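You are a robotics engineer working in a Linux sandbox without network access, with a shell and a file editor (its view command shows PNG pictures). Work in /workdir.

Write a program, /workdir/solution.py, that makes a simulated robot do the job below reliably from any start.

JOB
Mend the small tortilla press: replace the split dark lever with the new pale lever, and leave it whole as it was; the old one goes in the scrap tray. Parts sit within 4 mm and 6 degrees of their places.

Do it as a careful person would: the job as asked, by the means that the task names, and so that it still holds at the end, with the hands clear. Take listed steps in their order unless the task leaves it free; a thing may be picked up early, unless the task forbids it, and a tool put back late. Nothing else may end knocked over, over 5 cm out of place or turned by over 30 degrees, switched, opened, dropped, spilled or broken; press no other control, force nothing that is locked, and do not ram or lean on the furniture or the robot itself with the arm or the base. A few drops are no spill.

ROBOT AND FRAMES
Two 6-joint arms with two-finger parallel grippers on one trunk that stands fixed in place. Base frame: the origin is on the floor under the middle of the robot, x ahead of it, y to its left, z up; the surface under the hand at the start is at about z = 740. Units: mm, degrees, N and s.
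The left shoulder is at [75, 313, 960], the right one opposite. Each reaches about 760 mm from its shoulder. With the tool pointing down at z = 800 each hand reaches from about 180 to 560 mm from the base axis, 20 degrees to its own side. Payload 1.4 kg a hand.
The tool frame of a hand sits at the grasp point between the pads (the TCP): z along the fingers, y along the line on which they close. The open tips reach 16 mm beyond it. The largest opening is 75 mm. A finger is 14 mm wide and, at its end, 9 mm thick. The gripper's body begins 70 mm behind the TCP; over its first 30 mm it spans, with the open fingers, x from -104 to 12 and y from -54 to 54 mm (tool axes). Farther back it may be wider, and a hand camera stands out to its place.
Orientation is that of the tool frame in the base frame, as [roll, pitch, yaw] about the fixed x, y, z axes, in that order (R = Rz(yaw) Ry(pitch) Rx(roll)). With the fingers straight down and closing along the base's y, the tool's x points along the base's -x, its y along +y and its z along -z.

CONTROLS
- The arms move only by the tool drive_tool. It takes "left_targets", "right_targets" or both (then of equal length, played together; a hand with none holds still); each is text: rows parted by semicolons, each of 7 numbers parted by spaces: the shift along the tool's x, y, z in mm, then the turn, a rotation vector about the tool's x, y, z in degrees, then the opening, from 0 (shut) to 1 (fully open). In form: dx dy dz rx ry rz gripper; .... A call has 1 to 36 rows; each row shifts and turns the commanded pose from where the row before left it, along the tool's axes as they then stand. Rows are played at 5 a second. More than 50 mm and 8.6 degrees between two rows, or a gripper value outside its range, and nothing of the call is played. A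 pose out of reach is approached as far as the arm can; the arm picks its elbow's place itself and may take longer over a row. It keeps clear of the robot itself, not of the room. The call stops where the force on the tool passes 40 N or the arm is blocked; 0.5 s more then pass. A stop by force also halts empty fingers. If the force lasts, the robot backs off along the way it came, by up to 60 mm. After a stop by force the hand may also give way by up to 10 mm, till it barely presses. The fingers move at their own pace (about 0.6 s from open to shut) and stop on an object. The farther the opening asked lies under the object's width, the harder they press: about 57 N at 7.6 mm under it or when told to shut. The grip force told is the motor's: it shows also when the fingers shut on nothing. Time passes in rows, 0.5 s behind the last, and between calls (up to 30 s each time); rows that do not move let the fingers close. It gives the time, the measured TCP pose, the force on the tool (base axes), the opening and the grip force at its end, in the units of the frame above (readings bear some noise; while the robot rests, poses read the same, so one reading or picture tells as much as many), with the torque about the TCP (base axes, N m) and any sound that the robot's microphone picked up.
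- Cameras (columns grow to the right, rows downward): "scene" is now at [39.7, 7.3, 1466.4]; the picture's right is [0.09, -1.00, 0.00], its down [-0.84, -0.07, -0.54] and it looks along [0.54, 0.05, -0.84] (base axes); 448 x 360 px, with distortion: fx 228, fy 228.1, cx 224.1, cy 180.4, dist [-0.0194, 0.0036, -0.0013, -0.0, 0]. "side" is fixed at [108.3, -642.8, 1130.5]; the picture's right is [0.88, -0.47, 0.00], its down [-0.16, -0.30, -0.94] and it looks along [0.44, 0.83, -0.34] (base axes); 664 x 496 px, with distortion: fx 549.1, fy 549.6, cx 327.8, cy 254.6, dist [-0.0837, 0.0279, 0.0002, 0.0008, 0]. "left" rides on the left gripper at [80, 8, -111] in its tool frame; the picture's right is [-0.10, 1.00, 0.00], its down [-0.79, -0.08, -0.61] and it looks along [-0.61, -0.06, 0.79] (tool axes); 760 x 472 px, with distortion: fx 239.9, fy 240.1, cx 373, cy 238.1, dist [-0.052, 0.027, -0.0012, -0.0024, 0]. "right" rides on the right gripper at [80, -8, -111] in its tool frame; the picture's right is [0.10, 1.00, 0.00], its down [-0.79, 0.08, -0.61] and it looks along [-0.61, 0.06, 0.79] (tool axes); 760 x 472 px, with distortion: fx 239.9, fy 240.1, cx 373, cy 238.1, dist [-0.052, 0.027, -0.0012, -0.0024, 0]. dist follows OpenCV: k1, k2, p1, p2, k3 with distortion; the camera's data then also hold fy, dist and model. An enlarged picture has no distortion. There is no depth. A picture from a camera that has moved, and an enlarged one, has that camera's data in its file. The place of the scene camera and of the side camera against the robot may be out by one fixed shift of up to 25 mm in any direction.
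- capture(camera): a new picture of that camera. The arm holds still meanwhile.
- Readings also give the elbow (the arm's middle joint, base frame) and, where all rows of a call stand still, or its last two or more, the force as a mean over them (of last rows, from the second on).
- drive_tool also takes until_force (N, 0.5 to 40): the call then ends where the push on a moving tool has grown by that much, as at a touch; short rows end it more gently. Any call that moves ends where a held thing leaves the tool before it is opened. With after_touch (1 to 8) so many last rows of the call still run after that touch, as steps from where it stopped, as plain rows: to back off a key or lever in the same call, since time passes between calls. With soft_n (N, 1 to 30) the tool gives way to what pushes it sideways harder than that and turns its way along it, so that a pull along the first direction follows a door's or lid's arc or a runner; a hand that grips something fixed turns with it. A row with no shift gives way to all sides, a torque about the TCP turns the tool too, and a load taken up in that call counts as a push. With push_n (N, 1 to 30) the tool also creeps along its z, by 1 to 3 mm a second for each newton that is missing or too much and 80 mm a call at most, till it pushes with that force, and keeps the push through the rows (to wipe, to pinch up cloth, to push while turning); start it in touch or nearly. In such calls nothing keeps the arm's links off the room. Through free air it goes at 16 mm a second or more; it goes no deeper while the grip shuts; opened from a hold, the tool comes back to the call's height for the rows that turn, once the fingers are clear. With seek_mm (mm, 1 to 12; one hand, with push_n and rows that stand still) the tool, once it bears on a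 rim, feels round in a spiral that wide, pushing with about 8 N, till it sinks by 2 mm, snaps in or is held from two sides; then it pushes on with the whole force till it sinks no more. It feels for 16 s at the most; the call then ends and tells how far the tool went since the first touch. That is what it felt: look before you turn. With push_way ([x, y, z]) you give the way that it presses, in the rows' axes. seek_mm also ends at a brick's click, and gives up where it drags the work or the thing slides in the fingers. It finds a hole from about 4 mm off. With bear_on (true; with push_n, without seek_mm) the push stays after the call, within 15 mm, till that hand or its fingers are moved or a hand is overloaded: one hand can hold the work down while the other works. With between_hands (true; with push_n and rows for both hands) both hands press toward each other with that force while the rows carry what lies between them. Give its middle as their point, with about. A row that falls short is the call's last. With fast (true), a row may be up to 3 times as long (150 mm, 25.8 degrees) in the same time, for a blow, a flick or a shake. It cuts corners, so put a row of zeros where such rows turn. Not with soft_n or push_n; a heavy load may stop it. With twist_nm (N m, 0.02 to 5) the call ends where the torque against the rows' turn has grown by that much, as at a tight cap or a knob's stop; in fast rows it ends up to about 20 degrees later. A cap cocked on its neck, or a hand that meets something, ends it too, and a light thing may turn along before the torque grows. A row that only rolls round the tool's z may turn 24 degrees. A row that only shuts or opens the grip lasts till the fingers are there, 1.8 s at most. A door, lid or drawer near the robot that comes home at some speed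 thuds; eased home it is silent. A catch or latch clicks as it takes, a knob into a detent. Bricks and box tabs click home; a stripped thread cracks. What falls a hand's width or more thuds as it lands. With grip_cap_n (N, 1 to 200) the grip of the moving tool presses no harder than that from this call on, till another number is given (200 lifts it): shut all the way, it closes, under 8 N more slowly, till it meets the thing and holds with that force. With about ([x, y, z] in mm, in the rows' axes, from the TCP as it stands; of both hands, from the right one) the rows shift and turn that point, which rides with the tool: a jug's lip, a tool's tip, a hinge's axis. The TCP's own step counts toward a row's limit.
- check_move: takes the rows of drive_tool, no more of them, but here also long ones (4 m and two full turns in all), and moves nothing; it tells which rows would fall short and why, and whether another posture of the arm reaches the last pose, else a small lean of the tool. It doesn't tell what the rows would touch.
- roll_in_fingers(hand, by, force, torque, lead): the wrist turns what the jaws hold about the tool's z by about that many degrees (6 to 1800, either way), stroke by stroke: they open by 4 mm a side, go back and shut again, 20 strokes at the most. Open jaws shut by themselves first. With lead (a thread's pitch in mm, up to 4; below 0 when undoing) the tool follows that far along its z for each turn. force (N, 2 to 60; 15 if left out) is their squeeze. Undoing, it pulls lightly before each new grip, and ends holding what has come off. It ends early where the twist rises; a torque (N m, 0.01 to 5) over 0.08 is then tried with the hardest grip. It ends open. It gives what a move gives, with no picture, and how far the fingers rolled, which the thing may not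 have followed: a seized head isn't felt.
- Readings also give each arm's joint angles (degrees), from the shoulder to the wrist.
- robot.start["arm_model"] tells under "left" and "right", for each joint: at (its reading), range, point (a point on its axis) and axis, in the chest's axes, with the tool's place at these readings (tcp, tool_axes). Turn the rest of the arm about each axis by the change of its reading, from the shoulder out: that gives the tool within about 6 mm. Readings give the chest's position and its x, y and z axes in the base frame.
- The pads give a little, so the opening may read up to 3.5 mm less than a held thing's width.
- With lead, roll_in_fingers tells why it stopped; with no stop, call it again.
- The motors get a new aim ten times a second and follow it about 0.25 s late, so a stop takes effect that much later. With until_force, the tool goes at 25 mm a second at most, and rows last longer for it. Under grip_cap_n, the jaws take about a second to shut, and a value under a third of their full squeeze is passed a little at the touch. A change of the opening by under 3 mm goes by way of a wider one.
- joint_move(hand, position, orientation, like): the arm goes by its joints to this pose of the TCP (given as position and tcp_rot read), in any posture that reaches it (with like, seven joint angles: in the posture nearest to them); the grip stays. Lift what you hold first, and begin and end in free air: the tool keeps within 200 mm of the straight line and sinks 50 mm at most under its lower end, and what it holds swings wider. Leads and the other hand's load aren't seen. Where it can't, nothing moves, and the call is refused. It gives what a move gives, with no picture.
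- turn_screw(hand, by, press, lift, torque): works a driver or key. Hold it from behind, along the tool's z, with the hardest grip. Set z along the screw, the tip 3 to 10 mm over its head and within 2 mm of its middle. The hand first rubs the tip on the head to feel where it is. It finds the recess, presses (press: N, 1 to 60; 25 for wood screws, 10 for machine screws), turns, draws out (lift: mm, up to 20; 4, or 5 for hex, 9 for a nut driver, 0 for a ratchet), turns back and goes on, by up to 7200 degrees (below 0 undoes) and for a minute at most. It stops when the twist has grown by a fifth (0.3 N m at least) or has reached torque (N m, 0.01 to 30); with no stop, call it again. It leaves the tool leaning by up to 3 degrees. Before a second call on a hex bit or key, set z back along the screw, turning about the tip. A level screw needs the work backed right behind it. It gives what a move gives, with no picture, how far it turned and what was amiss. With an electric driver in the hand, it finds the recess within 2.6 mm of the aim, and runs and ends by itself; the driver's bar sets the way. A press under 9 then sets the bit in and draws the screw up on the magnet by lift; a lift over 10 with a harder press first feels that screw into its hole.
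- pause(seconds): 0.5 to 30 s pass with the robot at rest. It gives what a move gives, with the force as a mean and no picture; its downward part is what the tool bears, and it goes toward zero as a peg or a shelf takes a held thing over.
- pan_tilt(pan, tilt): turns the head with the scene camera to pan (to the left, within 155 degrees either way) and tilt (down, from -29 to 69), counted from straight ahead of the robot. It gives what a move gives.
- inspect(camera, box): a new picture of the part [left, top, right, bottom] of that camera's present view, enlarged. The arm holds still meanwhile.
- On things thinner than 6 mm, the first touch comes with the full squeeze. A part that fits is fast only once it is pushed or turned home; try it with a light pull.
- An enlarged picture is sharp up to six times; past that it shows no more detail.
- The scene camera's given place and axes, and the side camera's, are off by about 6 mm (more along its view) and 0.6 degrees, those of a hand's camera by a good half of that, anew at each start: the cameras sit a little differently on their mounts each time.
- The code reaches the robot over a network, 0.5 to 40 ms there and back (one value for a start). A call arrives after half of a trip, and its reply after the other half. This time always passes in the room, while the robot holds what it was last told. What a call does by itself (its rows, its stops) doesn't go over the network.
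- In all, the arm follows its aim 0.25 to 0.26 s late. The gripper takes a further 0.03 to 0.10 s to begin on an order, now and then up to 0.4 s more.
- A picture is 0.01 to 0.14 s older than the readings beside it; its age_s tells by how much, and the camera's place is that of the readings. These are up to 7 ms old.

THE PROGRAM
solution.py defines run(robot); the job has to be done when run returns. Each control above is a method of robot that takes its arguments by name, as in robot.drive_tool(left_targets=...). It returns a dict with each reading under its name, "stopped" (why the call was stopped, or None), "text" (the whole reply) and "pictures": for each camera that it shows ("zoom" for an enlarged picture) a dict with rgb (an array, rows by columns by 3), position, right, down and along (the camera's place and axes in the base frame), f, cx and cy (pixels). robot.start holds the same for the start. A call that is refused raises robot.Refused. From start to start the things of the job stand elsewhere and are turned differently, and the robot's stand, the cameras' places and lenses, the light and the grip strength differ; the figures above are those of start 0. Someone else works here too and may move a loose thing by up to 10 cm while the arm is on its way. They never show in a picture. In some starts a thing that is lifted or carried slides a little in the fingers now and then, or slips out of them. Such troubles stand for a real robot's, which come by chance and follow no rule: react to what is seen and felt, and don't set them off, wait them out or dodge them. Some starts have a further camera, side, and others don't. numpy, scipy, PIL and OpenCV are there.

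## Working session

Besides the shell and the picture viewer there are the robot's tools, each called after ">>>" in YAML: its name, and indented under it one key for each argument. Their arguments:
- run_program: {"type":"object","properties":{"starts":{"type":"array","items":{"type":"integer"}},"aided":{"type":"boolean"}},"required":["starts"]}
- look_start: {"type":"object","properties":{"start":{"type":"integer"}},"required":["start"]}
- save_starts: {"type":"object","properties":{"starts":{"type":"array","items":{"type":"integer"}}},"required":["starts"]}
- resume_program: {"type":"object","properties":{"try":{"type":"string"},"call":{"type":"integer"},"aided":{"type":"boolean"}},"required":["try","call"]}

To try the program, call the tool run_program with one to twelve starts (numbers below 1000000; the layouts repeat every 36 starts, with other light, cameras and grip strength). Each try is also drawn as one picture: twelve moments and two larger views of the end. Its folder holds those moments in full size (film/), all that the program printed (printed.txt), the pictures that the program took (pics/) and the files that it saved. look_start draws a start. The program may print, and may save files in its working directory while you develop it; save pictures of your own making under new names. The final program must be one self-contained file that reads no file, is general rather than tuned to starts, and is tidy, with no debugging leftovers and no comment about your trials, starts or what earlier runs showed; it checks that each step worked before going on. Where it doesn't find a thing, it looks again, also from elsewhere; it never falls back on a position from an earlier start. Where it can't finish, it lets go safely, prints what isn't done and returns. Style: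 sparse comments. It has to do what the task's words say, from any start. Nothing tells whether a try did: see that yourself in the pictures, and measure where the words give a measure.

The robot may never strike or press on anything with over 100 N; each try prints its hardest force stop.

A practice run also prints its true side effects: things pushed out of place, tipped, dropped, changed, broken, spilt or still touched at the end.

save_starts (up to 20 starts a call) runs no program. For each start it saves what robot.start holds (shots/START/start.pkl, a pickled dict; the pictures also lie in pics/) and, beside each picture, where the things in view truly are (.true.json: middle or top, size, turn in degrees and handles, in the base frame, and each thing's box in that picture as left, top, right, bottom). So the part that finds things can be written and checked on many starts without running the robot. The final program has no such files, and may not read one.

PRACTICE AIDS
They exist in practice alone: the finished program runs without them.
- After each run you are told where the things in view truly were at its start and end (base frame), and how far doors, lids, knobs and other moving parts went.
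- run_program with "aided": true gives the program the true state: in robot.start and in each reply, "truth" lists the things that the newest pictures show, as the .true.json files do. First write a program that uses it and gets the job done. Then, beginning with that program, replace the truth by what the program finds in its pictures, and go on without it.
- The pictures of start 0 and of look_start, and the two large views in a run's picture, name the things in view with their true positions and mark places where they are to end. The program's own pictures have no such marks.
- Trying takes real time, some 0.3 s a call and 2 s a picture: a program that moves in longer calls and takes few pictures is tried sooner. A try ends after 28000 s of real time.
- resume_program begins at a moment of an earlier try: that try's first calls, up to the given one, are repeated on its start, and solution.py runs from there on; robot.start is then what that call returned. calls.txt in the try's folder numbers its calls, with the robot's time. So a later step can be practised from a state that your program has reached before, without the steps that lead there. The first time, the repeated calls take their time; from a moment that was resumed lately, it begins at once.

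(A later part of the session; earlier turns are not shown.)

```bash
cd /workdir/dev && cat job.py
```

```text
from plan import *


# ---------------------------------------------------------------- the job

KNOB_GRIPS = np.array([grip((0, -58 - 1.5 * i, 7 + 1.6 * i), 90, 45 - 5 * i) for i in range(4)])
KNOB = np.array([0.0, -45.5, 0.0])
LID_GRIP = grip((112, -112, -36), 90, 40)
CHEEK_HOLE = np.array([0.0, -24.0, 0.0])
DRAWN = 56.4
CLEAR = 54.3
LOOSE = 58.8
HOME = 2.5
TRAY_CORNERS = np.array([[x, y, 35] for x in (-180, 180) for y in (-40, 40)])


def resting_pin(out):
    """The pin's pose on the press when it is left that far out and sags in its hole."""
    sag = np.interp(out, [0, 25, 45, 54, 60], [0, 1.5, 4, 6.2, 8])
    return about(X, sag, CHEEK_HOLE) @ frame(-Y * out - CHEEK_HOLE)


class Job:
    def __init__(self, robot):
        self.left, self.right = self.arms = Arm(robot, "left"), Arm(robot, "right")
        self.left.other, self.right.other = self.right, self.left
        self.room = Room(robot)
        self.calibrated, self.pulled, self.checked = set(), False, False

    # ---- getting about

    def travel(self, arm, goal):
        arm.swing(route(self.room, arm, goal))

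    def rise(self, arm, up):
        arm.glide(vantage(self.room, arm, arm.pose, 0, up), step=7)

    def let_go(self, arm):
        if arm.opening < arm.width:
            arm.fingers(min(arm.width + 10, OPEN))
        arm.fingers(gape(self.room, arm.pose))
        self.rise(arm, 40)

    def park(self, arm):
        side = 1 if arm is self.left else -1
        rest = grip((250, side * 480, 980), side * 43, 20)
        if arm.miss(rest) > 50:
            self.travel(arm, rest)

    # ---- seeing

    def glance(self):
        """A view from a hand held high over the table, from another place after each setback."""
        tries = self.room.setbacks
        arm = self.arms[tries % 2]
        spot = BASE[arm.hand] * [0, 0.2, 1] + [300 + tries % 3 * 90, 0, 50]
        self.travel(arm, vantage(self.room, arm, grip(spot, 0, 20), 0, 20))
        view = arm.look()
        self.park(arm)
        return view

    def survey(self):
        for arm in self.arms:
            self.park(arm)
        before = self.room.at.get("press")
        self.room.survey(self.glance)
        if before is not None and norm((self.room.at["press"] - before)[:3, 3]) > 25:
            self.calibrated.clear()
        for arm in (self.right, self.left):
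            if arm not in self.calibrated:
                self.calibrate(arm)

    def calibrate(self, arm):
        """Matches the arm's readings to the room by a look at the press."""
        room = self.room
        self.park(arm.other)
        arm.bias, arm.shift = np.zeros(6), np.zeros(3)
        middle = apply(room.at["press"], [110, 0, 0])
        for swerve, back in ((0, 70), (-30, 90), (30, 50)):
            spot = grip(middle, heading(middle - BASE[arm.hand]) + swerve, 12)
            reachable = [b for b in range(back, 300, 15) if arm.leeway(frame(Z * 80 + b * inward(arm, spot)) @ spot) > 15]
            self.travel(arm, frame(Z * 80 + reachable[0] * inward(arm, spot)) @ spot)
            arm.relax()
            arm.learn_mount()
            view = arm.look()
            fits = []
            for tilt in grid(0, 0, 0, (4, 4), (4, 4), 0)[[4, 1, 3, 5, 7]]:
                T = nudge(room.at["press"], PRESS.middle, tilt)
                for offsets, count in ((grid((60, 4), (60, 4), 0, 0, 0, (9, 3)), 5), (grid((8, 2), (8, 2), 0, 0, 0, 0), 2)):
                    T, share = locate(view, "press", T, offsets, [20, 20, 20, 5, 5, 5], {"old": T, "pin": T}, count)
                fits.append((T, share))
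                if share > 0.72:
                    break
            T, share = max(fits, key=lambda fit: fit[1])
            if share > 0.62:
                arm.learn_pose(room.at["press"] @ inv(T) @ arm.pose)
                self.calibrated.add(arm)
                arm.origin = (arm.pose - arm.read)[:3, 3]
                room.at["robot"] = frame(np.mean([known.origin for known in self.calibrated], 0))
                return
        raise Trouble(f"the {arm.hand} hand doesn't see the press")

    def in_sight(self, arm):
        return {**self.room.things(), **({arm.load: arm.pose @ arm.hold} if arm.load else {})}

    def see_load(self, arm, view):
        """Measures how the lever lies in the fingers. Tells whether the picture showed it."""
        if not 22 < arm.width < 32:
            raise Trouble(f"the {WORDS[arm.load]} has left the fingers")
        held, tool = arm.pose @ arm.hold, inv(arm.hold)
        T, share = locate(view, arm.load, held, grid((30, 2), 0, (4, 4), 0, (12, 3), 0), [15, 1, 3, 1, 8, 1],
                          self.room.things(), centre=tool[:3, 3])
        slid = (inv(T) @ arm.pose - tool)[0, 3]
        end_below_camera = tool[0, 0] < 0 and tool[0, 3] < 85
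        if share > 0.5:
            arm.hold = inv(arm.pose) @ T @ frame(X * slid * (not end_below_camera and abs(slid) < 11))
        return share > 0.5

    def see(self, arm, name, view=None):
        """Finds a thing again from the hand. Tells how far off it was."""
        room, view = self.room, view or arm.look()
        if arm.load:
            self.see_load(arm, view)
        before = room.at[name]
        tilt = 2 if name == "press" else 6 if before[2, 3] > HEIGHT[name] + 12 else 1
        offsets = grid((72, 3) if BODIES[name] is LEVER else (24, 2), (15, 3), (7, 7), 0, 0, (3, 1.5))
        T, share = locate(view, name, before, offsets, [12, 12, 8, tilt, tilt, 3], self.in_sight(arm), 3)
        if share < 0.56 or share + colour_match(view, name, T[None])[0] < 0.78 or not room.ends_agree(view, name, T):
            room.refuted.append((name, before))
            raise Trouble(f"the {WORDS[name]} isn't where it was")
        if name == "press":
            flat = about(Z, heading(T[:, 0]), (*T[:2, 3], HEIGHT[name]))
            arm.learn_pose(flat @ inv(T) @ arm.pose)
            view.pose, T = arm.pose @ arm.mount, flat
        room.move(name, T)
        marks = [ORIGIN, X * 100]
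        return np.linalg.norm(apply(T, marks) - apply(before, marks), axis=1).max()

    def see_pin(self, view):
        room = self.room
        T, share = locate(view, "pin", room.at["pin"], grid(0, (63, 1.5), 0, 0, 0, 0), [0.7, 8, 0.3, 1, 0, 3],
                          room.things(), centre=apply(inv(room.on_press("pin")), CHEEK_HOLE))
        if share < 0.38 or view.odds_at("pin", apply(T, [KNOB]))[0] < 0.5:
            raise Trouble("the pin isn't to be seen in its hole")
        room.at["pin"] = T
        room.at["pin"] = room.at["press"] @ resting_pin(self.pin_out())

    def see_slot(self, arm, view):
        """Measures the press and the lever in its slot."""
        room = self.room
        moved = self.see(arm, "press", view)
        for name in filter(room.in_slot, ("old", "new")):
            T, share = locate(view, name, room.at[name], grid((14, 1), 0, 0, 0, 0, (4, 2)), [5, 1.5, 1, 0.5, 1, 1.5],
                              room.things(), centre=ORIGIN)
            if share < 0.45:
                del room.at[name]
                raise Trouble(f"the {WORDS[name]} isn't between the cheeks")
            room.at[name] = T
        return moved

    # ---- the press

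    def too_far(self):
        room = self.room
        return room.in_slot("old") and room.at["press"][0, 3] > 500 and seating_costs(room, self.left, "old").min() > 4.5

    def pull_closer(self):
        """Slides the press a little toward the robot by the grip of its lid."""
        arm, room = self.left, self.room
        self.park(arm.other)
        arm.opening = AJAR
        self.travel(arm, frame(Z * 40) @ room.at["press"] @ LID_GRIP)
        arm.relax()
        if self.see(arm, "press") > 15:
            return
        arm.glide(room.at["press"] @ LID_GRIP, step=6)
        arm.settle(room.at["press"] @ LID_GRIP, 1.5)
        arm.fingers(0, grip_cap_n=200)
        if not 22 < arm.width < 30:
            raise Trouble("the fingers missed the lid's grip")
        self.pulled, held = True, inv(arm.pose) @ room.at["press"]
        goal = frame(-33 * room.at["press"][:3, 1]) @ arm.pose
        arm.glide(goal, step=3)
        arm.settle(goal, 4, 3)
        room.move("press", arm.pose @ held)
        self.let_go(arm)
        self.see(arm, "press")

    # ---- the pin

    def pin_out(self):
        return apply(inv(self.room.on_press("pin")), CHEEK_HOLE)[1] - CHEEK_HOLE[1]

    def check_pivot(self):
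        """Measures from above how far the pin is out and where the lever lies between the cheeks."""
        arm, room = self.left, self.room
        self.park(arm.other)
        arm.opening = AJAR
        for _ in range(3):
            out = self.pin_out()
            above = pivot_viewpoint(room, arm, out)
            if arm.miss(above) > 12:
                self.travel(arm, above)
                arm.relax()
            view = arm.look()
            moved = self.see_slot(arm, view)
            self.see_pin(view)
            if moved < 20 and abs(self.pin_out() - out) < 4:
                break
        if room.in_slot("new"):
            room.on_side = self.pin_out() > 24 and hole_on_top(view, room.at["new"])
        self.checked = True

    def at_knob(self):
        return self.room.at["press"] @ frame(apply(self.room.on_press("pin"), KNOB) - KNOB)

    def grasp_knob(self):
        arm, room = self.left, self.room
        tools = np.array([self.at_knob(), *room.at["press"] @ frame([ORIGIN, -Y * DRAWN])])[:, None] @ KNOB_GRIPS
        room_left = np.minimum(arm.leeway(tools), clearance(room, arm, tools, arm.balls(), ("press", "pin", "old", "new")))
        sight = past_trunk(arm, tools[0], apply(room.at["press"], [[0, 0, -50], [0, 0, -90]])).sum(1)
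        hold = KNOB_GRIPS[room.varied(np.minimum(room_left.min(0), 14) + 3 * sight, 0.5).argmax()]
        self.travel(arm, frame(Z * 30) @ self.at_knob() @ hold)
        arm.relax()
        if self.see(arm, "press") > 15:
            raise Trouble("the press was moved")
        arm.glide(self.at_knob() @ hold, step=6)
        for _ in range(3):
            for _ in range(3):
                arm.settle(self.at_knob() @ hold)
                self.see(arm, "press")
                if arm.miss(self.at_knob() @ hold) < 1.7:
                    break
            arm.fingers(0, grip_cap_n=22)
            if 20 < arm.width < 26:
                return hold
            hold = frame((0, -1.5, 1.5) if arm.width > 26 else (0, 2, -1.5)) @ hold
            arm.fingers(AJAR)
        raise Trouble("the fingers missed the pin's knob")

    def slide_pin(self, stops):
        """Takes the knob and moves it along the hole, stop by stop. Where the tip catches, it is aimed a little aside."""
        arm, room = self.left, self.room
        self.checked = False
        hold = self.grasp_knob()
        level = frame(KNOB, (inv(room.on_press("pin")) @ hold)[:3, :3])
        knob = apply(inv(arm.pose) @ room.at["pin"], KNOB) * [1, 0, 1]
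        aims = [ORIGIN, 2.5 * X, -2.5 * X, 2 * Z, -2 * Z]

        def move(out, within, tries):
            goal = room.at["press"] @ nudge(frame(), CHEEK_HOLE, np.r_[0, 0, -0.3, aims[0]]) @ frame(-Y * out) @ level @ frame(-knob)
            arm.glide(goal, step=2.5)
            arm.settle(goal, within, tries)
            room.at["pin"] = room.at["press"] @ frame(Y * (apply(inv(room.at["press"]) @ arm.pose, knob) - KNOB)[1])
            if self.dragged(arm):
                raise Trouble("the pin takes the press along")
            return arm.miss(goal) < 5

        for out in stops:
            while not (move(out, 0.7, 12) if out == DRAWN else move(out, 1.5, 3)):
                del aims[0]
                if not aims or out > self.pin_out():
                    raise Trouble("the pin sticks")
                move(min(self.pin_out() + 3, DRAWN), 1.5, 3)
        room.at["pin"] = room.at["press"] @ resting_pin(self.pin_out())
        self.let_go(arm)

    def dragged(self, arm):
        press = self.room.at["press"]
        T, share = locate(arm.look(), "press", press, grid((6, 2), (20, 2), 0, 0, 0, (4, 2)), [4, 8, 3, 1, 1, 3],
                          self.room.things())
        return share > 0.56 and norm(T[:3, 3] - press[:3, 3]) > 5

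    def draw_pin(self):
        self.slide_pin([out for out in (14, 34) if out > self.pin_out() + 5] + [DRAWN])

    def drive_pin(self):
        """Pushes the pin into the far cheek and then, with a fresh grip on the knob, home."""
        out = self.pin_out()
        self.slide_pin([out] + [stop for stop in ((42, 30, 20, 12) if out > 24 else (10, -2)) if stop < out - 4])

    # ---- the levers

    def lever_seated(self):
        room = self.room
        return room.in_slot("new") and not room.on_side and abs(room.on_press("new")[0, 3]) < (1.3 if self.pin_out() > 24 else 3)

    def see_lever(self, arm, name):
        return self.see_slot(arm, arm.look()) if self.room.in_slot(name) else self.see(arm, name)

    def grasp(self, arm, name, hold):
        room = self.room
        self.park(arm.other)
        arm.opening = gape(room, room.at[name] @ hold)
        self.travel(arm, viewpoint(room, arm, room.at[name] @ hold, apply(room.at[name], LEVER_ENDS)))
        arm.relax()
        if self.see_lever(arm, name) > 30:
            return False
        arm.opening = gape(room, room.at[name] @ hold)
        self.travel(arm, frame(Z * 32) @ room.at[name] @ hold)
        arm.relax()
        if self.see_lever(arm, name) > 15:
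            return False
        arm.glide(room.at[name] @ hold, step=7)
        if arm.miss(room.at[name] @ hold) < 13:
            arm.settle(room.at[name] @ hold, 0.9 if room.in_slot(name) else 1.5)
        if arm.miss(room.at[name] @ hold) > 7:
            raise Trouble(f"the hand doesn't get to the {WORDS[name]}")
        arm.fingers(0, grip_cap_n=200)
        if not 21 < arm.width < 30:
            raise Trouble(f"the fingers missed the {WORDS[name]}")
        seen = inv(room.at.pop(name)) @ arm.pose
        arm.load = name
        arm.hold = inv(grip(seen[:3, 3] * [1, 0, 1], 180 * (hold[0, 0] > 0), np.degrees(np.arccos(-seen[2, 2]))))
        return True

    def release(self, arm):
        room, name = self.room, arm.load
        room.at[name], arm.load = arm.pose @ arm.hold, None
        if room.in_slot(name):
            room.at[name] = room.at["press"] @ frame(room.on_press(name)[:3, 3] * [1, 0.5, 0])
            self.checked = False
        self.let_go(arm)

    def lift(self, arm):
        """Lifts the lever till its end is clear of the cheeks, or else puts it back."""
        press = self.room.at["press"]
        if LID_HANDLE.distance(apply(inv(press) @ arm.pose @ arm.hold, LEVER_SPINE) + Z * 40).min() < 18:
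            arm.glide(frame(Z * 3 - 38 * press[:3, 1]) @ arm.pose, step=4)
        low, hold = arm.pose, arm.hold
        arm.glide(frame(Z * 40) @ low, step=5)
        if arm.miss(frame(Z * 40) @ low) > 10:
            arm.settle(frame(Z * 40) @ low, 7, 4)
        if not self.see_load(arm, arm.look()) or (arm.pose @ arm.hold - low @ hold)[2, 3] < 22:
            name, arm.hold = arm.load, hold
            arm.glide(low, step=5)
            self.release(arm)
            raise Trouble(f"the {WORDS[name]} doesn't come up")

    def lay(self, arm, place):
        self.travel(arm, frame(Z * 40) @ place @ inv(arm.hold))
        self.see_load(arm, arm.look())
        goal = frame(Z * 1.5) @ place @ inv(arm.hold)
        arm.glide(frame(Z * 30) @ goal, goal, step=7)
        arm.settle(goal, 2.5, 3)
        name = arm.load
        self.release(arm)
        self.room.at[name] = place

    def set_down(self, arm):
        room = self.room
        places, cramped = free_places(room, arm.load)
        tools = places @ inv(arm.hold)
        gap = clearance(room, arm, tools, gripper_balls(SNUG), ("table",))
        cost = (cramped + np.maximum(16 - gap, 0) + np.maximum(20 - arm.leeway(tools), 0)
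                + np.abs(np.nan_to_num(arm.joints_for(tools)) - arm.q).max(1) / 30)
        self.lay(arm, places[cost.argmin()])

    def hand_over(self, giver, place):
        """Turns a lever upright: the other hand takes it in the air by its other two faces and lays it down."""
        room, name, taker = self.room, giver.load, giver.other
        self.travel(giver, leaned(giver, place) @ inv(giver.hold))
        giver.relax()
        self.see_load(giver, giver.look())
        room.at[name] = giver.pose @ giver.hold @ inv(leaned(giver, place)) @ leaned(taker, place)
        apart = (np.abs(GRIPS[:, 0, 3] - inv(giver.hold)[0, 3]) > 75) & ~ONLY_DRAGS
        hold = GRIPS[np.where(apart, meeting_costs(room, taker, place[None])[0], np.inf).argmin()]
        taker.opening = AJAR + 10
        self.travel(taker, room.at[name] @ hold @ BACKED)
        taker.relax()
        with suppress(Trouble):
            self.see(taker, name)
        goal = room.at.pop(name) @ hold
        taker.glide(goal, step=6)
        taker.settle(goal, 2, 4)
        taker.fingers(0, grip_cap_n=200)
        empty = taker
        if 22 < taker.width < 32:
            taker.load, taker.hold, giver.load, empty, room.on_side = name, inv(hold), None, giver, False
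        empty.fingers(AJAR)
        empty.glide(empty.pose @ BACKED, step=6)
        self.park(empty)
        if room.on_side:
            raise Trouble(f"the {taker.hand} hand missed the {WORDS[name]}")
        self.set_down(taker)

    def drag(self, arm, place):
        goal = frame(Z * 2) @ place @ inv(arm.hold)
        arm.glide(frame(Z * 3) @ arm.pose, goal, step=4)
        self.release(arm)

    def scrap(self, arm, place):
        room = self.room
        within = inv(room.at["tray"]) @ place
        for _ in range(3):
            self.travel(arm, viewpoint(room, arm, room.at["tray"] @ within @ inv(arm.hold), apply(room.at["tray"], TRAY_CORNERS)))
            if self.see(arm, "tray") < 25:
                break
        self.lay(arm, room.at["tray"] @ within)

    def bring(self, arm, place, within):
        """Brings the held lever to a pose on the press, by sight."""
        room = self.room
        for _ in range(4):
            arm.settle(room.at["press"] @ place @ inv(arm.hold), 0.8 * min(within), 8)
            moved = self.see(arm, "press")
            off = np.abs(inv(room.at["press"]) @ arm.pose @ arm.hold - place)[:3, 3]
            if moved > 7 or off.max() > 14:
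                raise Trouble("something is in the lever's way")
            if (off < within).all():
                break

    def seat(self, arm):
        """Slides the lever in between the cheeks: askew, one corner first, then across and straight."""
        room = self.room

        def tool(place):
            return room.at["press"] @ place @ inv(arm.hold)

        side = max(open_sides(room), key=lambda s: arm.leeway(tool(slot_mouth(s))))
        for _ in range(3):
            self.travel(arm, vantage(room, arm, tool(slot_mouth(side)), 25, 50))
            arm.relax()
            if self.see(arm, "press") < 15:
                break
        arm.glide(tool(frame((6, 0, 25)) @ slot_mouth(side)), tool(slot_mouth(side)), step=5)
        for deeper in (-1, -5, 2.5):
            self.bring(arm, slot_mouth(side), [2, 2, 3])
            corner_in = tool(at_slot(17 + deeper, -4 * side, 3, 16 * side))
            arm.glide(corner_in, step=3)
            arm.settle(corner_in, 1.2, 4)
            arm.glide(*(tool(at_slot(x + deeper, y * side, 3, yaw * side))
                        for x, y, yaw in ((17, 3.5, 16), (12, 3, 9), (4, 1.5, 5))), step=1.5)
            self.see(arm, "press")
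            x, y, _ = apply(inv(room.at["press"]) @ arm.pose @ arm.hold, -16 * X)
            if x < 12.5 + min(deeper, 0) and abs(y) < 2.6:
                break
            arm.glide(tool(slot_mouth(side)), step=4)
        else:
            raise Trouble("the lever doesn't go between the cheeks")
        arm.glide(tool(at_slot(-5, 0, 2)), tool(frame(Z)), step=3)
        self.bring(arm, frame(Z), [0.8, 1.8, 2.5])
        self.release(arm)

    def align(self):
        """Slides the lever along the slot till its hole is in line with the pin."""
        room = self.room
        shift = frame(-room.at["press"][:3, 0] * room.on_press("new")[0, 3])
        costs = np.array([grip_costs(room, arm, "new", room.at["new"][None])[0] for arm in self.arms])
        a, g = np.unravel_index(costs.argmin(), costs.shape)
        arm = self.arms[a]
        if self.grasp(arm, "new", GRIPS[g]):
            arm.relax()
            goal = shift @ arm.pose
            arm.glide(goal, step=2)
            arm.settle(goal, 0.6)
            self.release(arm)

    def move_lever(self, name):
        arm, hold, place, kind = plan_move(self.room, self.arms, name)
        if not self.grasp(arm, name, hold):
            return
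        if kind == "drag":
            return self.drag(arm, place)
        self.lift(arm)
        if kind == "relay":
            self.lay(arm, place)
        elif kind == "turn":
            self.hand_over(arm, place)
        elif kind == "scrap":
            self.scrap(arm, place)
        else:
            self.seat(arm)

    # ---- the whole

    def left_to_do(self):
        states = {"the dark lever isn't seen in the scrap tray": self.room.in_tray("old"),
                  "the pale lever isn't seen in its place": self.checked and self.lever_seated(),
                  "the pin isn't seen to be home": self.checked and self.pin_out() <= HOME}
        return [words for words, done in states.items() if not done]

    def step(self):
        room = self.room
        if not self.pulled and self.too_far():
            self.pull_closer()
        elif not self.checked:
            self.check_pivot()
        elif self.lever_seated() and room.in_tray("old"):
            self.drive_pin()
        elif not CLEAR < self.pin_out() < LOOSE and not self.lever_seated():
            self.draw_pin()
        elif room.in_slot("new") and not room.on_side and not self.lever_seated():
            self.align()
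        else:
            self.move_lever("new" if room.in_tray("old") else "old")

    def recover(self):
        """Empties the hands without dropping anything."""
        for arm in sorted(self.arms, key=lambda arm: arm.load is not None):
            with suppress(Trouble):
                arm.relax()
            if arm.load and not 22 < arm.width < 32:
                arm.load = None
            if arm.load:
                self.park(arm.other)
                self.rise(arm, 50)
                self.set_down(arm)
            elif arm.opening == 0 or arm.pose[2, 3] < HEIGHT["press"] + 60:
                self.let_go(arm)

    def work(self):
        """Steps on till a fresh look shows the job done. After a setback it looks at everything anew."""
        room, unsure = self.room, True
        for _ in range(80):
            try:
                if unsure:
                    self.recover()
                    self.survey()
                    if not self.left_to_do():
                        return print("Done: the pale lever is pinned in the press and the dark one lies in the scrap tray.")
                self.step()
                unsure = not self.left_to_do()
            except (Trouble, room.robot.Refused) as trouble:
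                print(f"Setback: {trouble}.")
                room.setbacks, unsure, self.checked = room.setbacks + 1, True, False
                if room.setbacks > 11:
                    break
        for action in (self.recover, self.recover, self.survey):
            with suppress(Trouble, room.robot.Refused):
                action()
        print("Not done:", "; ".join(self.left_to_do()) + ".")


def run(robot):
    Job(robot).work()
```

```bash
cd /workdir/dev && cat room.py plan.py
```

```text
from arm import *


# ---------------------------------------------------------------- the room

WORDS = {"press": "press", "tray": "scrap tray", "old": "dark lever", "new": "pale lever", "pin": "pin"}
HEIGHT = {"press": TABLE + PIVOT_HEIGHT, "tray": TABLE, "old": TABLE + 14, "new": TABLE + 14}
REGION = np.stack(np.meshgrid(np.arange(150.0, 800, 5), np.arange(-460.0, 440, 5), [TABLE], indexing="ij"), -1)[:, :, 0]


UNDERSIDE = np.array([[[x, y, 0] for y in (-7, 7)] for x in np.arange(-9.0, 282, 5)])


def levelled(name, T, height, eye):
    """The pose laid level with its middle at that height on the same line of sight."""
    middle = BODIES[name].middle
    ray = apply(T, middle) - eye
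    return about(Z, heading(T[:, 0]), eye + ray * (height - eye[2]) / ray[2]) @ frame(-middle)


class Room:
    """Where things are, as last seen."""

    def __init__(self, robot):
        self.robot = robot
        self.at = {"robot": frame(), "table": frame()}
        robot.pan_tilt(pan=0, tilt=60)
        self.lens = self.table_colour = self.top = None
        self.setbacks, self.refuted, self.on_side = 0, [], False

    def varied(self, cost, by):
        """Stirs up costs after setbacks, so that the next try goes another way."""
        return cost + by * min(self.setbacks, 4) * np.random.default_rng(self.setbacks).random(cost.shape)

    def things(self):
        return {name: T for name, T in self.at.items() if name in WORDS}

    def clearance(self, poses, balls, without=()):
        return np.min([BODIES[name].gap(inv(T) @ poses, balls) for name, T in self.at.items() if name not in without], 0)

    def inside_table(self, points):
        """How far each point is within the table's edge."""
        inward = unit(np.roll(self.top, -1, 0) - self.top)[:, ::-1] * [-1, 1]
        return ((points[..., None, :2] - self.top) * inward).sum(-1).min(-1)

    def on_press(self, name):
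        return inv(self.at["press"]) @ self.at[name]

    def in_slot(self, name):
        return name in self.at and bool((np.abs(self.on_press(name)[:3, 3]) < [25, 8, 12]).all())

    def in_tray(self, name):
        if not {name, "tray"} <= self.at.keys():
            return False
        ends = apply(inv(self.at["tray"]) @ self.at[name], LEVER_SPINE[[0, -1]])
        return bool((np.abs(ends) < [178, 50, 32]).all())

    def move(self, name, T):
        if name == "press" and name in self.at:
            for rider in ["pin"] + [lever for lever in ("old", "new") if self.in_slot(lever)]:
                self.at[rider] = T @ self.on_press(rider)
        self.at[name] = T

    def look(self, points, margin):
        if self.lens is None:
            self.lens = self.robot.capture(camera="scene")["pictures"]["scene"]
        box = Lens(self.lens, camera_pose(self.lens)).box(points, margin)
        picture = self.robot.inspect(camera="scene", box=box)["pictures"]["zoom"]
        if self.table_colour is None:
            self.table_colour = table_colour(picture)
        view = View(picture, camera_pose(picture), self.table_colour)
        if self.top is None:
            self.find_table(view)
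        view.hide([[x, y, TABLE] for x in (0, self.top[:, 0].min()) for y in (-700, 700)])
        return view

    def find_table(self, view):
        bare = cv2.morphologyEx(np.uint8(view.odds_at("table", REGION) > 0.6), cv2.MORPH_OPEN, np.ones((3, 3))) > 0
        wide = bare.sum(1) > 44
        if not wide.any():
            raise Trouble("the table isn't to be seen")
        bare[:wide.argmax()] = False
        self.top = cv2.convexHull(REGION[bare][:, :2].astype(np.float32))[:, 0].astype(float)
        white = (view.odds_at("leaflet", REGION) > 0.7) & (self.inside_table(REGION) > 15)
        white = cv2.morphologyEx(np.uint8(white), cv2.MORPH_OPEN, np.ones((1, 25))) > 0
        foot = REGION[white.argmax(0), np.arange(white.shape[1]), :2][white.any(0)]
        if len(foot) > 30:
            dx, dy, x, y = cv2.fitLine(foot.astype(np.float32), cv2.DIST_L1, 0, 0.01, 0.01)[:, 0]
            middle = (foot[0, 1] + foot[-1, 1]) / 2
            self.at["leaflet"] = (about(Z, -np.degrees(np.arctan(dx / dy)), (x + (middle - y) * dx / dy, middle, TABLE))
                                  @ about(Y, 25))

    def rest(self, name, poses):
        """Lets a lever down from level poses till it bears on the table, the press or the tray."""
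        if BODIES[name] is not LEVER:
            return poses
        points = spread(poses, UNDERSIDE.reshape(-1, 3))
        floor = np.full(points.shape[:2], TABLE)
        for support in ("press", "tray"):
            x, y, _ = apply(inv(self.at[support]), points).transpose(2, 0, 1)
            for box in (box for box in BODIES[support].shapes if box is not LID_HANDLE):
                over = (x > box.lo[0] - 1) & (x < box.hi[0] + 1) & (y > box.lo[1] - 1) & (y < box.hi[1] + 1)
                floor = np.maximum(floor, over * (box.hi[2] + self.at[support][2, 3]))
        floor, dips = floor.reshape(len(poses), -1, 2).max(2), np.arange(-30, 31, 1.5)
        heights = np.array([(floor + slope * (UNDERSIDE[:, 0, 0] - BALANCE)).max(1) for slope in np.tan(np.radians(dips))])
        lift = heights.min(0) + 14 - poses[:, 2, 3]
        return poses @ about(Y, dips[heights.argmin(0)], X * BALANCE + np.outer(lift, Z)) @ frame(-X * BALANCE)

    def fit(self, view, name, guess):
        """A thing's pose near a guess, and the shares of its contour and its colour that agree with the picture."""
        middle = BODIES[name].middle
        others = {"old": guess, "pin": guess} if name == "press" else {"press": self.at["press"]}
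        T, share = locate(view, name, guess, grid((24, 3), (9, 3), 0, 0, 0, (4, 2)), [15, 15, 10, 0.5, 0.5, 4], others, 1)
        height = apply(guess, middle)[2] if BODIES[name] is LEVER else HEIGHT[name] + middle[2]
        rested = self.rest(name, levelled(name, T, height, view.pose[:3, 3])[None])[0]
        afloat = max(abs(apply(rested, middle)[2] - height) - 6, 0)
        return rested, share - afloat / 100, colour_match(view, name, T[None], 0.7)[0]

    def ends_agree(self, view, name, T):
        """Whether a lever's colour stops where its ends should be, as far as the picture tells."""
        for end in (-16, 287) if BODIES[name] is LEVER else ():
            strip = grid((34, 1), (5, 5), 0, 0, 0, 0)[:, :3] + [end, 0, -14]
            covered, points = LEVER.hides(apply(inv(T), view.pose[:3, 3]), strip), apply(T, strip)
            seen = view.shows(view.project(points)) & (self.inside_table(points) > 10)
            on, off = (view.odds_at(name, points)[seen & part] for part in (covered, ~covered))
            if min(len(on), len(off)) > 30 and view.scale(points.mean(0)) > 0.9 and on.mean() - off.mean() < 0.15:
                return False
        return True

    def hunt(self, view, name, guesses=()):
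        """Looks for a thing anywhere on the table. A lever may also lie on things."""
        middle = BODIES[name].middle
        spots = REGION[::2, ::2].reshape(-1, 3) + Z * (HEIGHT[name] + middle[2] - TABLE)
        spots = spots[self.inside_table(spots) > 0]
        lever = BODIES[name] is LEVER
        guesses, fits = [*guesses, *(self.at[known] for known in [name] + ["press"] * lever if known in self.at)], []
        for up in (0, 40, 78) if lever else (0,):
            guesses += list(search(view, name, spots + Z * up, self.rest, 6))
            fits += [self.fit(view, name, guess) for guess in guesses[len(fits):]]
            T, share, match = max(fits, key=lambda fit: fit[1] + fit[2] - 0.1 * self.times_refuted(name, fit[0]))
            if share + match > 1.2 and T[2, 3] < HEIGHT[name] + 10:
                break
        if share < 0.4 or match < 0.35:
            raise Trouble(f"the {WORDS[name]} isn't to be seen")
        return T

    def times_refuted(self, name, T):
        return sum(norm(apply(T, LEVER_ENDS) - apply(wrong, LEVER_ENDS)) < 25 for thing, wrong in self.refuted if thing == name)

    def find(self, view, name, glance):
        """Hunts in the head's view, and for a lever once more close up. Failing that, in a glance from elsewhere."""
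        try:
            T = self.hunt(view, name)
            if BODIES[name] is LEVER:
                T = self.hunt(self.look(apply(T, LEVER_ENDS), 70), name, nudge(T, LEVER.middle, grid(0, 0, 0, 0, 0, (180, 180))[1:]))
            return T
        except Trouble:
            return self.hunt(glance(), name)

    def survey(self, glance):
        view = self.look(REGION[[0, 0, -1, -1], [0, -1, 0, -1]] + X * 10, 0)
        self.move("press", self.find(view, "press", glance))
        if "pin" not in self.at:
            self.at["pin"] = self.at["old"] = self.at["press"]
        for name in ("tray", "old", "new"):
            if not self.in_slot(name):
                self.at[name] = self.find(view, name, glance)
        if not self.in_slot("new"):
            self.on_side = hole_on_top(self.look(apply(self.at["new"], [ORIGIN]), 60), self.at["new"])
from room import *


# ---------------------------------------------------------------- planning

def lever_grips():
    """Tool poses in the lever's frame, and what each costs."""
    poses, costs = [], []
    for x in (5, 62, 80, 120, 160, 190, 262):
        for toward in (0, 180):
            for pitch in (0, 10, 17, 24, 30, 35, 40, 45) if 60 < x < 170 else (0, 15, 30):
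                T = grip((x, 0, 8), toward, pitch)
                if LEVER.distance(apply(T, [84, 0, -117])) > 29:
                    poses.append(T)
                    costs.append(abs(x - BALANCE) / 50 + abs(pitch - 20) / 40 + max(pitch - 30, 0) / 8)
    return np.array(poses), np.array(costs)


GRIPS, GRIP_COST = lever_grips()
ONLY_DRAGS = np.abs(GRIPS[:, 0, 3] - BALANCE) > 60
SEATING_COST = np.where(GRIPS[:, 0, 3] > 70, 7, 0.8 * (GRIPS[:, 0, 0] > 0))
BACKED = frame(-Z * 55)
AJAR, SNUG = 54.0, 38.0


def clearance(room, arm, poses, balls, without=()):
    return np.minimum(room.clearance(poses, balls, without), arm.trunk_gap(poses))


def gape(room, T):
    """The widest opening for which the fingers have room at T."""
    widths = np.linspace(AJAR, SNUG, 5)
    gaps = np.array([room.clearance(T, gripper_balls(width), ("old", "new", "pin", "table")) for width in widths])
    return widths[np.argmax(gaps >= min(6, gaps[-1] - 0.5))]


def grip_costs(room, arm, name, places):
    """For each place of the lever and each grip, how awkward it is; infinite where it can't be done."""
    tools = places[:, None] @ GRIPS
    leeway = np.minimum(arm.leeway(tools), arm.leeway(frame(Z * 40) @ tools) + 4)
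    gap = np.zeros(leeway.shape)
    gap[leeway > 3] = clearance(room, arm, tools[leeway > 3], gripper_balls(SNUG), (name, "table"))
    cost = (GRIP_COST + np.maximum(22 - leeway, 0) ** 2 / 60 + np.maximum(16 - gap, 0) ** 2 / 100
            + 2 * np.maximum(7 - leeway, 0) + np.maximum(5 - gap, 0))
    return np.where((leeway > 3) & (gap > -1), cost, np.inf)


def free_places(room, name):
    """Places on the table where the lever could be laid, and how cramped each is."""
    spots = REGION[::3, ::4].reshape(-1, 3) + Z * 14
    spots = spots[(room.inside_table(spots) > 30) & (room.clearance(frame(spots), np.zeros((1, 4)), (name, "table")) > 26)]
    places = (about(Z, np.arange(0, 360, 10.0), spots[:, None]) @ frame(-X * BALANCE)).reshape(-1, 4, 4)
    support = room.inside_table(spread(places, LEVER_SPINE[[2, 10]])).min(1)
    places, support = places[support > 16], support[support > 16]
    column = np.vstack([LEVER_BALLS + [0, 0, up, -1] for up in (0, 42, 84)])
    gap = room.clearance(places, column, (name, "table"))
    cramped = np.maximum(45 - gap, 0) ** 2 / 250 + np.maximum(45 - support, 0) ** 2 / 300
    return places[gap > 12], cramped[gap > 12]


def at_slot(x, y, z, yaw=0.0):
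    """The lever's pose on the press, by the middle of its square end."""
    return about(Z, yaw, (x, y, z)) @ frame(X * 16)


def slot_mouth(side):
    return at_slot(29, -4 * side, 3, 16 * side)


def open_sides(room):
    """The sides to which the lever's handle has room to swing on its way into the slot."""
    mouths = room.at["press"] @ [slot_mouth(-1), slot_mouth(1)]
    gaps = room.clearance(mouths, LEVER_BALLS, ("press", "pin", "old", "new", "table"))
    return np.array([-1, 1])[gaps >= min(20, gaps.max())]


def seating_costs(room, arm, name):
    costs = grip_costs(room, arm, name, room.at["press"] @ [frame(), *map(slot_mouth, open_sides(room))])
    return np.maximum(costs[:1], costs[1:].min(0)) + SEATING_COST


def leaned(arm, places):
    """Poses of a lever that lies between the hands, rolled by 45 degrees toward that hand."""
    return places @ about(X, -45 * np.sign(BASE[arm.hand][1] * places[..., 0, 0]))


def meeting_costs(room, arm, places):
    backed = arm.leeway(leaned(arm, places)[:, None] @ GRIPS @ BACKED)
    return grip_costs(room, arm, "new", leaned(arm, places)) + np.maximum(15 - backed, 0)


def destination(room, arms, name):
    """Where the lever may end, and what each arm's grips cost there."""
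    if name == "old":
        goals = room.at["tray"] @ about(Z, [0, 180], Z * 18) @ frame(-LEVER.middle)
        costs = [grip_costs(room, arm, name, goals) for arm in arms]
    elif room.on_side:
        spots = grid((60, 30), (80, 40), (30, 30), 0, 0, (30, 15)) + [400, 0, 920, 0, 0, 0]
        goals = room.at["robot"] @ about(Z, spots[:, 5] + [[0], [180]], spots[:, :3]).reshape(-1, 4, 4) @ frame(-X * BALANCE)
        goals = goals[room.clearance(goals, LEVER_BALLS, (name,)) > 40]
        overhang = np.maximum(-room.inside_table(spread(goals, LEVER_SPINE)).min(1, keepdims=True), 0)
        own = np.array([meeting_costs(room, arm, goals) for arm in arms]) + overhang / 30
        costs = own + np.stack([own[::-1, :, (np.abs(GRIPS[:, 0, 3] - x) > 90) & ~ONLY_DRAGS].min(2, initial=np.inf)
                                for x in GRIPS[:, 0, 3]], 2)
    else:
        goals, costs = room.at["press"][None], [seating_costs(room, arm, name) for arm in arms]
    return goals, np.where(ONLY_DRAGS, np.inf, costs)


def plan_move(room, arms, name):
    """The arm, grip and place for the lever's next move: to a goal, or to where a new grip can take it on."""
    take = np.array([grip_costs(room, arm, name, room.at[name][None]) for arm in arms])
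    goals, give = destination(room, arms, name)
    cost, places = take + give, goals
    if cost.min() > 5:
        stops, cramped = free_places(room, name)
        there = np.array([grip_costs(room, arm, name, stops) for arm in arms])
        onward = (there + give.min(1, keepdims=True)).min((0, 2))
        freed = np.minimum(onward, there[..., ~ONLY_DRAGS].min((0, 2)) + give.min() + 4)
        way = np.linalg.norm(spread(stops, LEVER_SPINE) - apply(room.at[name], LEVER_SPINE), axis=2).mean(1)
        later = np.where(ONLY_DRAGS, np.where(way < 70, freed + 4, np.inf)[:, None], onward[:, None])
        cost = np.concatenate([cost, take + there + later + (cramped + way / 300 + 2)[:, None]], 1)
        places = np.concatenate([goals, stops])
    if not np.isfinite(cost.min()):
        raise Trouble(f"no way found to move the {WORDS[name]}")
    a, p, g = np.unravel_index(room.varied(cost, 0.25).argmin(), cost.shape)
    last = "scrap" if name == "old" else "turn" if room.on_side else "seat"
    return arms[a], GRIPS[g], places[p], last if p < len(goals) else "drag" if ONLY_DRAGS[g] else "relay"


def inward(arm, T):
    return unit((BASE[arm.hand] - T[:3, 3]) * [1, 1, 0])


def vantage(room, arm, T, back, up):
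    """The reachable, clear pose nearest to T drawn back toward its camera's side and raised."""
    changes = grid((60, 20), (60, 20), (45, 15), 0, 0, 0)[:, :3]
    changes = changes[(changes[:, 1] >= 0) & (changes[:, 2] >= -0.35 * up)]
    poses = frame((changes + [back, 0, up]) @ [unit(T[:3, 0] * [1, 1, 0]), inward(arm, T), Z]) @ T
    cost = (np.linalg.norm(changes * [1, 1.5, 1], axis=1) + 30 * np.maximum(6 - arm.leeway(poses), 0)
            + 20 * np.maximum(12 - clearance(room, arm, poses, arm.balls()), 0))
    return poses[cost.argmin()]


def past_trunk(arm, poses, marks):
    """For each pose of the hand and each mark, whether the robot's own trunk leaves the camera's view free."""
    eyes = (poses @ arm.mount)[:, None, :3, 3]
    rays, ledge = marks - eyes, ROBOT_EDGE + arm.origin - eyes
    return (ledge[..., 0] < -10) | (ledge[..., 0] * rays[..., 2] > ledge[..., 2] * (rays[..., 0] - 15))


def blur(arm, poses, marks):
    """For each pose of the hand and each mark, how far off and how flat the camera sees it."""
    cameras = poses @ arm.mount
    rays = marks - cameras[:, None, :3, 3]
    right, down = np.moveaxis(unit(rays @ cameras[:, :3, :3])[..., :2], -1, 0)
    seen = (np.abs(right) < 0.72) & (down > -0.55) & (down < np.where(np.abs(right) > 0.5, 0.1, -0.12))
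    return np.where(seen & past_trunk(arm, poses, marks), (rays ** 2).sum(2) / np.maximum(-rays[..., 2], 1), 1200)


def easiest(room, arm, poses, cost):
    return poses[np.argmin(room.varied(cost, 12) + 40 * np.maximum(8 - arm.leeway(poses), 0)
                           + 30 * np.maximum(16 - clearance(room, arm, poses, arm.balls()), 0))]


def viewpoint(room, arm, T, marks):
    """A pose above T from which the hand's camera looks steeply down on one of the marks."""
    changes = grid((160, 40), (80, 40), (35, 35), 0, (15, 15), (60, 30))
    way = unit(T[:3, 0] * [1, 1, 0])
    places = T[:3, 3] + (changes[:, :3] + Z * 90) @ [way, np.cross(Z, way), Z]
    poses = about(Z, changes[:, 5], places) @ frame(ORIGIN, T[:3, :3]) @ about(Y, changes[:, 4])
    return easiest(room, arm, poses, 0.25 * blur(arm, poses, marks).min(1) + 0.7 * np.abs(changes[:, 3:]).sum(1)
                   + 0.5 * np.linalg.norm(places - T[:3, 3], axis=1))


def pivot_viewpoint(room, arm, out):
    """A pose from which the hand's camera looks down on the lever's end and on the pin, that far out."""
    changes = grid((60, 20), (20, 20), (20, 20), (15, 15), (30, 15), (75, 15))
    cameras = changes[:, :3] + [-45, -25 - 0.6 * out, 173]
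    poses = (room.at["press"] @ about(Z, changes[:, 5], cameras) @ grip(ORIGIN, 0)
             @ frame(ORIGIN, turn(changes[:, 3:] * [1, 1, 0])) @ frame(-arm.mount[:3, 3]))
    marks = apply(room.at["press"], [[-16, 0, 14], [0, -50 - out, 0]])
    return easiest(room, arm, poses, blur(arm, poses, marks).max(1) / 3 + np.abs(changes) @ [0.6, 1, 0.8, 1.5, 1, 0.4])


def route(room, arm, goal):
    """Joint positions to pass so that the gripper and its load keep clear of things, and the load over the table."""
    def detours(T):
        q = arm.joints_for(frame([up * Z + back * inward(arm, T) for up in (0, 30, 70, 120) for back in (0, 50, 120)]) @ T)
        return q[((q > LOW + 1) & (q < HIGH - 1)).all(1)]

    end = arm.joints_for(goal)
    if np.isnan(end).any():
        raise Trouble(f"a place is out of the {arm.hand} hand's reach")
    ways = np.array([[arm.q, a, b, end] for a in [arm.q, *detours(arm.pose)] for b in [end, *detours(goal)]])
    samples = np.concatenate([np.linspace(ways[:, i], ways[:, i + 1], n, axis=1) for i, n in enumerate((6, 22, 6))], 1)
    poses = arm.pose_at(samples)
    gaps = clearance(room, arm, poses, arm.balls())
    risk = np.maximum(28 - gaps, 0) ** 2 / 40 + 100 * (gaps < 2)
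    if arm.load:
        risk += np.maximum(45 - room.inside_table(poses[..., :3, 3]), 0) ** 2 / 500
    best = (np.abs(np.diff(samples, axis=1) * JOINT_PACE).max(2) * (1 + risk[:, 1:])).sum(1).argmin()
    if gaps[best].min() < min(2, gaps[best, 0] - 1, gaps[best, -1] - 1):
        raise Trouble(f"no clear way for the {arm.hand} hand")
    return ways[best, 1:]
```

```bash
cd /workdir/dev && cat arm.py && cp -r . /tmp/bak_now 2>/dev/null; mkdir -p bak038 && cp geo.py kin.py shapes.py vision.py arm.py room.py plan.py job.py bak038/; sh mk.sh dbg.py e12.py
```

```text
from kin import *
from vision import *


# ---------------------------------------------------------------- arms

OPEN = 75.0
JOINT_LEVER = np.array([7.0, 7.5, 5.0, 4.2, 3.0, 1.2])  # mm at the fingers for one degree
JOINT_PACE = np.array([1.3, 1.3, 1.0, 1.0, 1.0, 0.7])
JOINT_PLAY = np.array([0.18, 0.06, 0.06, 0.03, 0.11, 0.07])
JOINT_SETS = np.unpackbits(np.arange(1, 64, dtype=np.uint8)[:, None], axis=1)[:, 2:]


class Trouble(Exception):
    pass


def gripper_balls(width):
    """Balls (x, y, z, radius) that fill the gripper."""
    finger = np.array([[0, 4, 11, 6], [0, 4, -2, 6], [-19, 4, -6, 6], [0, 5, -17, 8], [-39, 7, -27, 11],
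                       [-6, 9, -44, 14], [-61, 9, -51, 18]]) + [0, width / 2, 0, 0]
    half = np.vstack([finger, [[x, 36, -88, 23] for x in (-86, -46, -6)]])
    both = np.stack([half, half * [1, -1, 1, 1]], 1).reshape(-1, 4)
    return np.vstack([both, [[45, 0, -108, 16], [84, 0, -117, 24], [-44, 0, -145, 42]]])


class Arm:
    """Poses are true ones, in the room. The wrist's bias and a shift carry the readings over to them."""

    def __init__(self, robot, hand):
        self.robot, self.hand, self.q = robot, hand, np.zeros(6)
        self.note(robot.start)
        self.aim, self.opening = self.read, OPEN
        self.bias, self.shift, self.origin = np.zeros(6), np.zeros(3), np.zeros(3)
        self.lens = robot.start["pictures"][hand]
        self.mount = inv(self.read) @ camera_pose(self.lens)
        self.drag = np.ones((2, 6))
        self.other = self.table_colour = self.load = self.hold = None

    def note(self, reply):
        self.read = frame(reply[self.hand + "_position"],
                          Rotation.from_euler("xyz", reply[self.hand + "_tcp_rot"], degrees=True).as_matrix())
        motors = joints(self.hand, self.read)
        self.q = np.clip(self.q, motors - JOINT_PLAY, motors + JOINT_PLAY)
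        self.width = reply[self.hand + "_gripper_width"]

    def pose_at(self, q):
        return frame(self.shift) @ tool_at(self.hand, q + self.bias)

    @property
    def pose(self):
        return self.pose_at(self.q)

    def learn_pose(self, T):
        dip, yaw, roll = np.degrees(wrist_angles(np.radians(self.q[0]), T))
        self.bias[3:] = wrap([dip + 90 - self.q[1] - self.q[2], yaw, roll] - self.q[3:])
        self.shift = self.shift + T[:3, 3] - self.pose[:3, 3]

    def joints_for(self, T):
        return joints(self.hand, frame(-self.shift) @ T) - self.bias

    def leeway(self, T):
        """Degrees left to the nearest joint limit, or to an elbow too straight to steer; negative out of reach."""
        q = self.joints_for(T)
        return np.nan_to_num(np.minimum(q - LOW - [0, 0, 14, 0, 0, 0], HIGH - q).min(-1), nan=-99.0)

    def trunk_gap(self, T):
        """How far the hand is from where the robot holds it back to protect itself."""
        return BODIES["robot"].gap(tool_at(self.hand, np.nan_to_num(self.joints_for(T))), gripper_balls(OPEN)[-9:]) - 5

    def friction(self, q, way):
        """How far each joint's aim must lead for it to move that way."""
        reach = norm(apply(tool_at(self.hand, q), WRIST)[:2] - BASE[self.hand][:2])
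        usual = np.array([[0.55, 0.0035 * reach, 0.95, 1.15, 1.05, 0.8],
                          [0.55, max(0.8, 0.0072 * reach - 0.7), 1.3, 1.35, 1.05, 0.8]]) * self.drag
        return way * np.where(way > 0, usual[0], usual[1])

    def send(self, aims, hold=0, **options):
        rows = []
        for q in aims:
            T = tool_at(self.hand, np.clip(q, LOW, HIGH))
            whole = inv(self.aim) @ T
            for left in range(int(max(norm(whole[:3, 3]) / 45, norm(turn_of(whole)) / 8)) + 1, 0, -1):
                step = inv(self.aim) @ T
                rows.append(np.round(np.r_[step[:3, 3], turn_of(step)] / left, 3))
                self.aim = self.aim @ frame(rows[-1][:3], turn(rows[-1][3:]))
        rows += [np.zeros(6)] * hold
        for i in range(0, len(rows), 36):
            text = ";".join(" ".join(f"{v:.3f}" for v in (*row, self.opening / OPEN)) for row in rows[i:i + 36])
            reply = self.robot.drive_tool(**{self.hand + "_targets": text}, **options)
            self.note(reply)
            if reply["stopped"] or any("out of reach" in key for key in reply):
                self.anchor(reply)
                self.other.anchor(reply)
                raise Trouble(f"the {self.hand} arm fell short: {reply['stopped'] or 'out of reach'}")

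    def anchor(self, reply):
        """Commands the pose that was read, as a stop leaves both arms' rows counting from an unknown one."""
        self.note(reply)
        self.aim = self.read
        position, orientation, like = (reply[f"{self.hand}_{key}"] for key in ("position", "tcp_rot", "joint angles"))
        self.note(self.robot.joint_move(hand=self.hand, position=position, orientation=orientation, like=like))

    def lead(self, aims, way, turned, hold=1):
        """Plays joint aims, and learns the friction of the joints that moved on from where they last turned."""
        self.q = turned
        self.send(aims, hold)
        lag, usual = aims[-1] - self.q, self.friction(self.q, way)
        for j in np.flatnonzero(way * (self.q - turned) > 0.12):
            gain, side = np.clip(lag[j] / usual[j], 0.55, 1.45) ** 0.4, int(way[j] < 0)
            self.drag[side, j] = np.clip(self.drag[side, j] * gain, 0.4, 1.9)

    def follow(self, path, hold=1):
        """Runs through joint positions with each aim leading by its joint's friction."""
        if np.isnan(path).any():
            raise Trouble(f"a move is out of the {self.hand} hand's reach")
        anchor, turned, way, aims = self.q, self.q, np.zeros(6), []
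        for i, q in enumerate(path):
            ahead = path[min(i + 2, len(path) - 1)] - anchor
            moving = np.abs(ahead) * JOINT_LEVER > 0.35
            turned = np.where(moving & (ahead * way < 0), anchor, turned)
            way = np.where(moving, np.sign(ahead), way)
            anchor = np.where(moving, q, anchor)
            aims.append(q + self.friction(q, way))
        self.lead(aims, way, turned, hold)

    def glide(self, *poses, step=12.0):
        """Straight lines from pose to pose."""
        path = []
        for a, b in zip((self.pose,) + poses, poses):
            shift, spin = b[:3, 3] - a[:3, 3], turn_of(inv(a) @ b)
            n = int(max(norm(shift), 4 * norm(spin)) / step) + 1
            s = np.arange(1, n + 1)[:, None] / n
            path.extend(self.joints_for(frame(a[:3, 3] + shift * s, a[:3, :3] @ turn(spin * s))))
        self.follow(np.array(path))

    def swing(self, corners, step=4.0):
        """Straight lines in the joints from corner to corner, through free air."""
        path = []
        for a, b in zip([self.q, *corners], corners):
            n = int(np.ceil(np.abs((b - a) * JOINT_PACE).max() / step))
            path.extend(np.linspace(a, b, n + 1)[1:])
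        self.follow(np.array(path + [corners[-1]]), hold=2)

    def offset(self, T, q):
        D = inv(T) @ self.pose_at(q)
        return np.r_[D[:3, 3], 1.2 * turn_of(D)]

    def miss(self, T):
        return norm(self.offset(T, self.q))

    def correction(self, T):
        """The joint steps that best make up the way to T, sparing joints whose jerk would outweigh their help."""
        off = self.offset(T, self.q)
        J = np.column_stack([self.offset(T, q) - off for q in self.q + 0.1 * np.eye(6)]) / 0.1 * JOINT_SETS[:, None]
        steps = -np.linalg.solve(J.swapaxes(1, 2) @ J + 0.4 * np.eye(6), (off @ J)[..., None])
        left = ((J @ steps)[..., 0] + off) ** 2 + 0.12 ** 2 * (J ** 2).sum(2)
        return steps[left.sum(1).argmin(), :, 0]

    def settle(self, T, within=0.8, tries=12):
        """Creeps up on a pose close by: a joint that sticks is led a little farther each time."""
        for attempt in range(tries):
            if self.miss(T) < within * 1.12 ** attempt:
                break
            step, last = self.correction(T), joints(self.hand, self.aim)
            way = np.sign(step)
            usual = np.abs(self.friction(self.q, way))
            aim = self.q + step + way * np.clip(way * (last - self.q) + 0.05, 0.85 * usual, usual + 0.9)
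            aim = np.where(way, aim, joints(self.hand, self.read))
            self.lead([(last + aim) / 2, aim], way, self.q)
        self.relax()

    def relax(self):
        self.send([joints(self.hand, self.read)])

    def fingers(self, opening, **options):
        self.opening = opening
        self.send([], hold=3, **options)

    def balls(self):
        balls = gripper_balls(self.opening if self.load is None else self.width)
        if self.load is None:
            return balls
        return np.vstack([balls, np.c_[apply(self.hold, LEVER_SPINE), LEVER_BALLS[:, 3] + 1]])

    def look(self, points=None, margin=12.0):
        """A picture from the hand, enlarged onto the points if some are given."""
        camera = self.pose @ self.mount
        if points is None:
            picture = self.robot.capture(camera=self.hand)["pictures"][self.hand]
        else:
            box = Lens(self.lens, camera).box(points, margin)
            picture = self.robot.inspect(camera=self.hand, box=box)["pictures"]["zoom"]
        if self.table_colour is None:
            self.table_colour = table_colour(picture)
        view = View(picture, camera, self.table_colour)
        view.hide_gripper(self.pose, self.width)
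        view.hide_behind(ROBOT_EDGE + self.origin)
        return view

    def learn_mount(self):
        box = Lens(self.lens, self.mount).box(np.vstack([FINGER_OUTLINE + Y * s * self.width / 2 for s in (-1, 1)]), 18)
        picture = self.robot.inspect(camera=self.hand, box=box)["pictures"]["zoom"]
        error, share = mount_error(View(picture, self.mount, ORIGIN), self.width)
        if share < 0.5:
            raise Trouble(f"the {self.hand} camera doesn't show its fingers")
        self.mount = frame(error) @ self.mount
```

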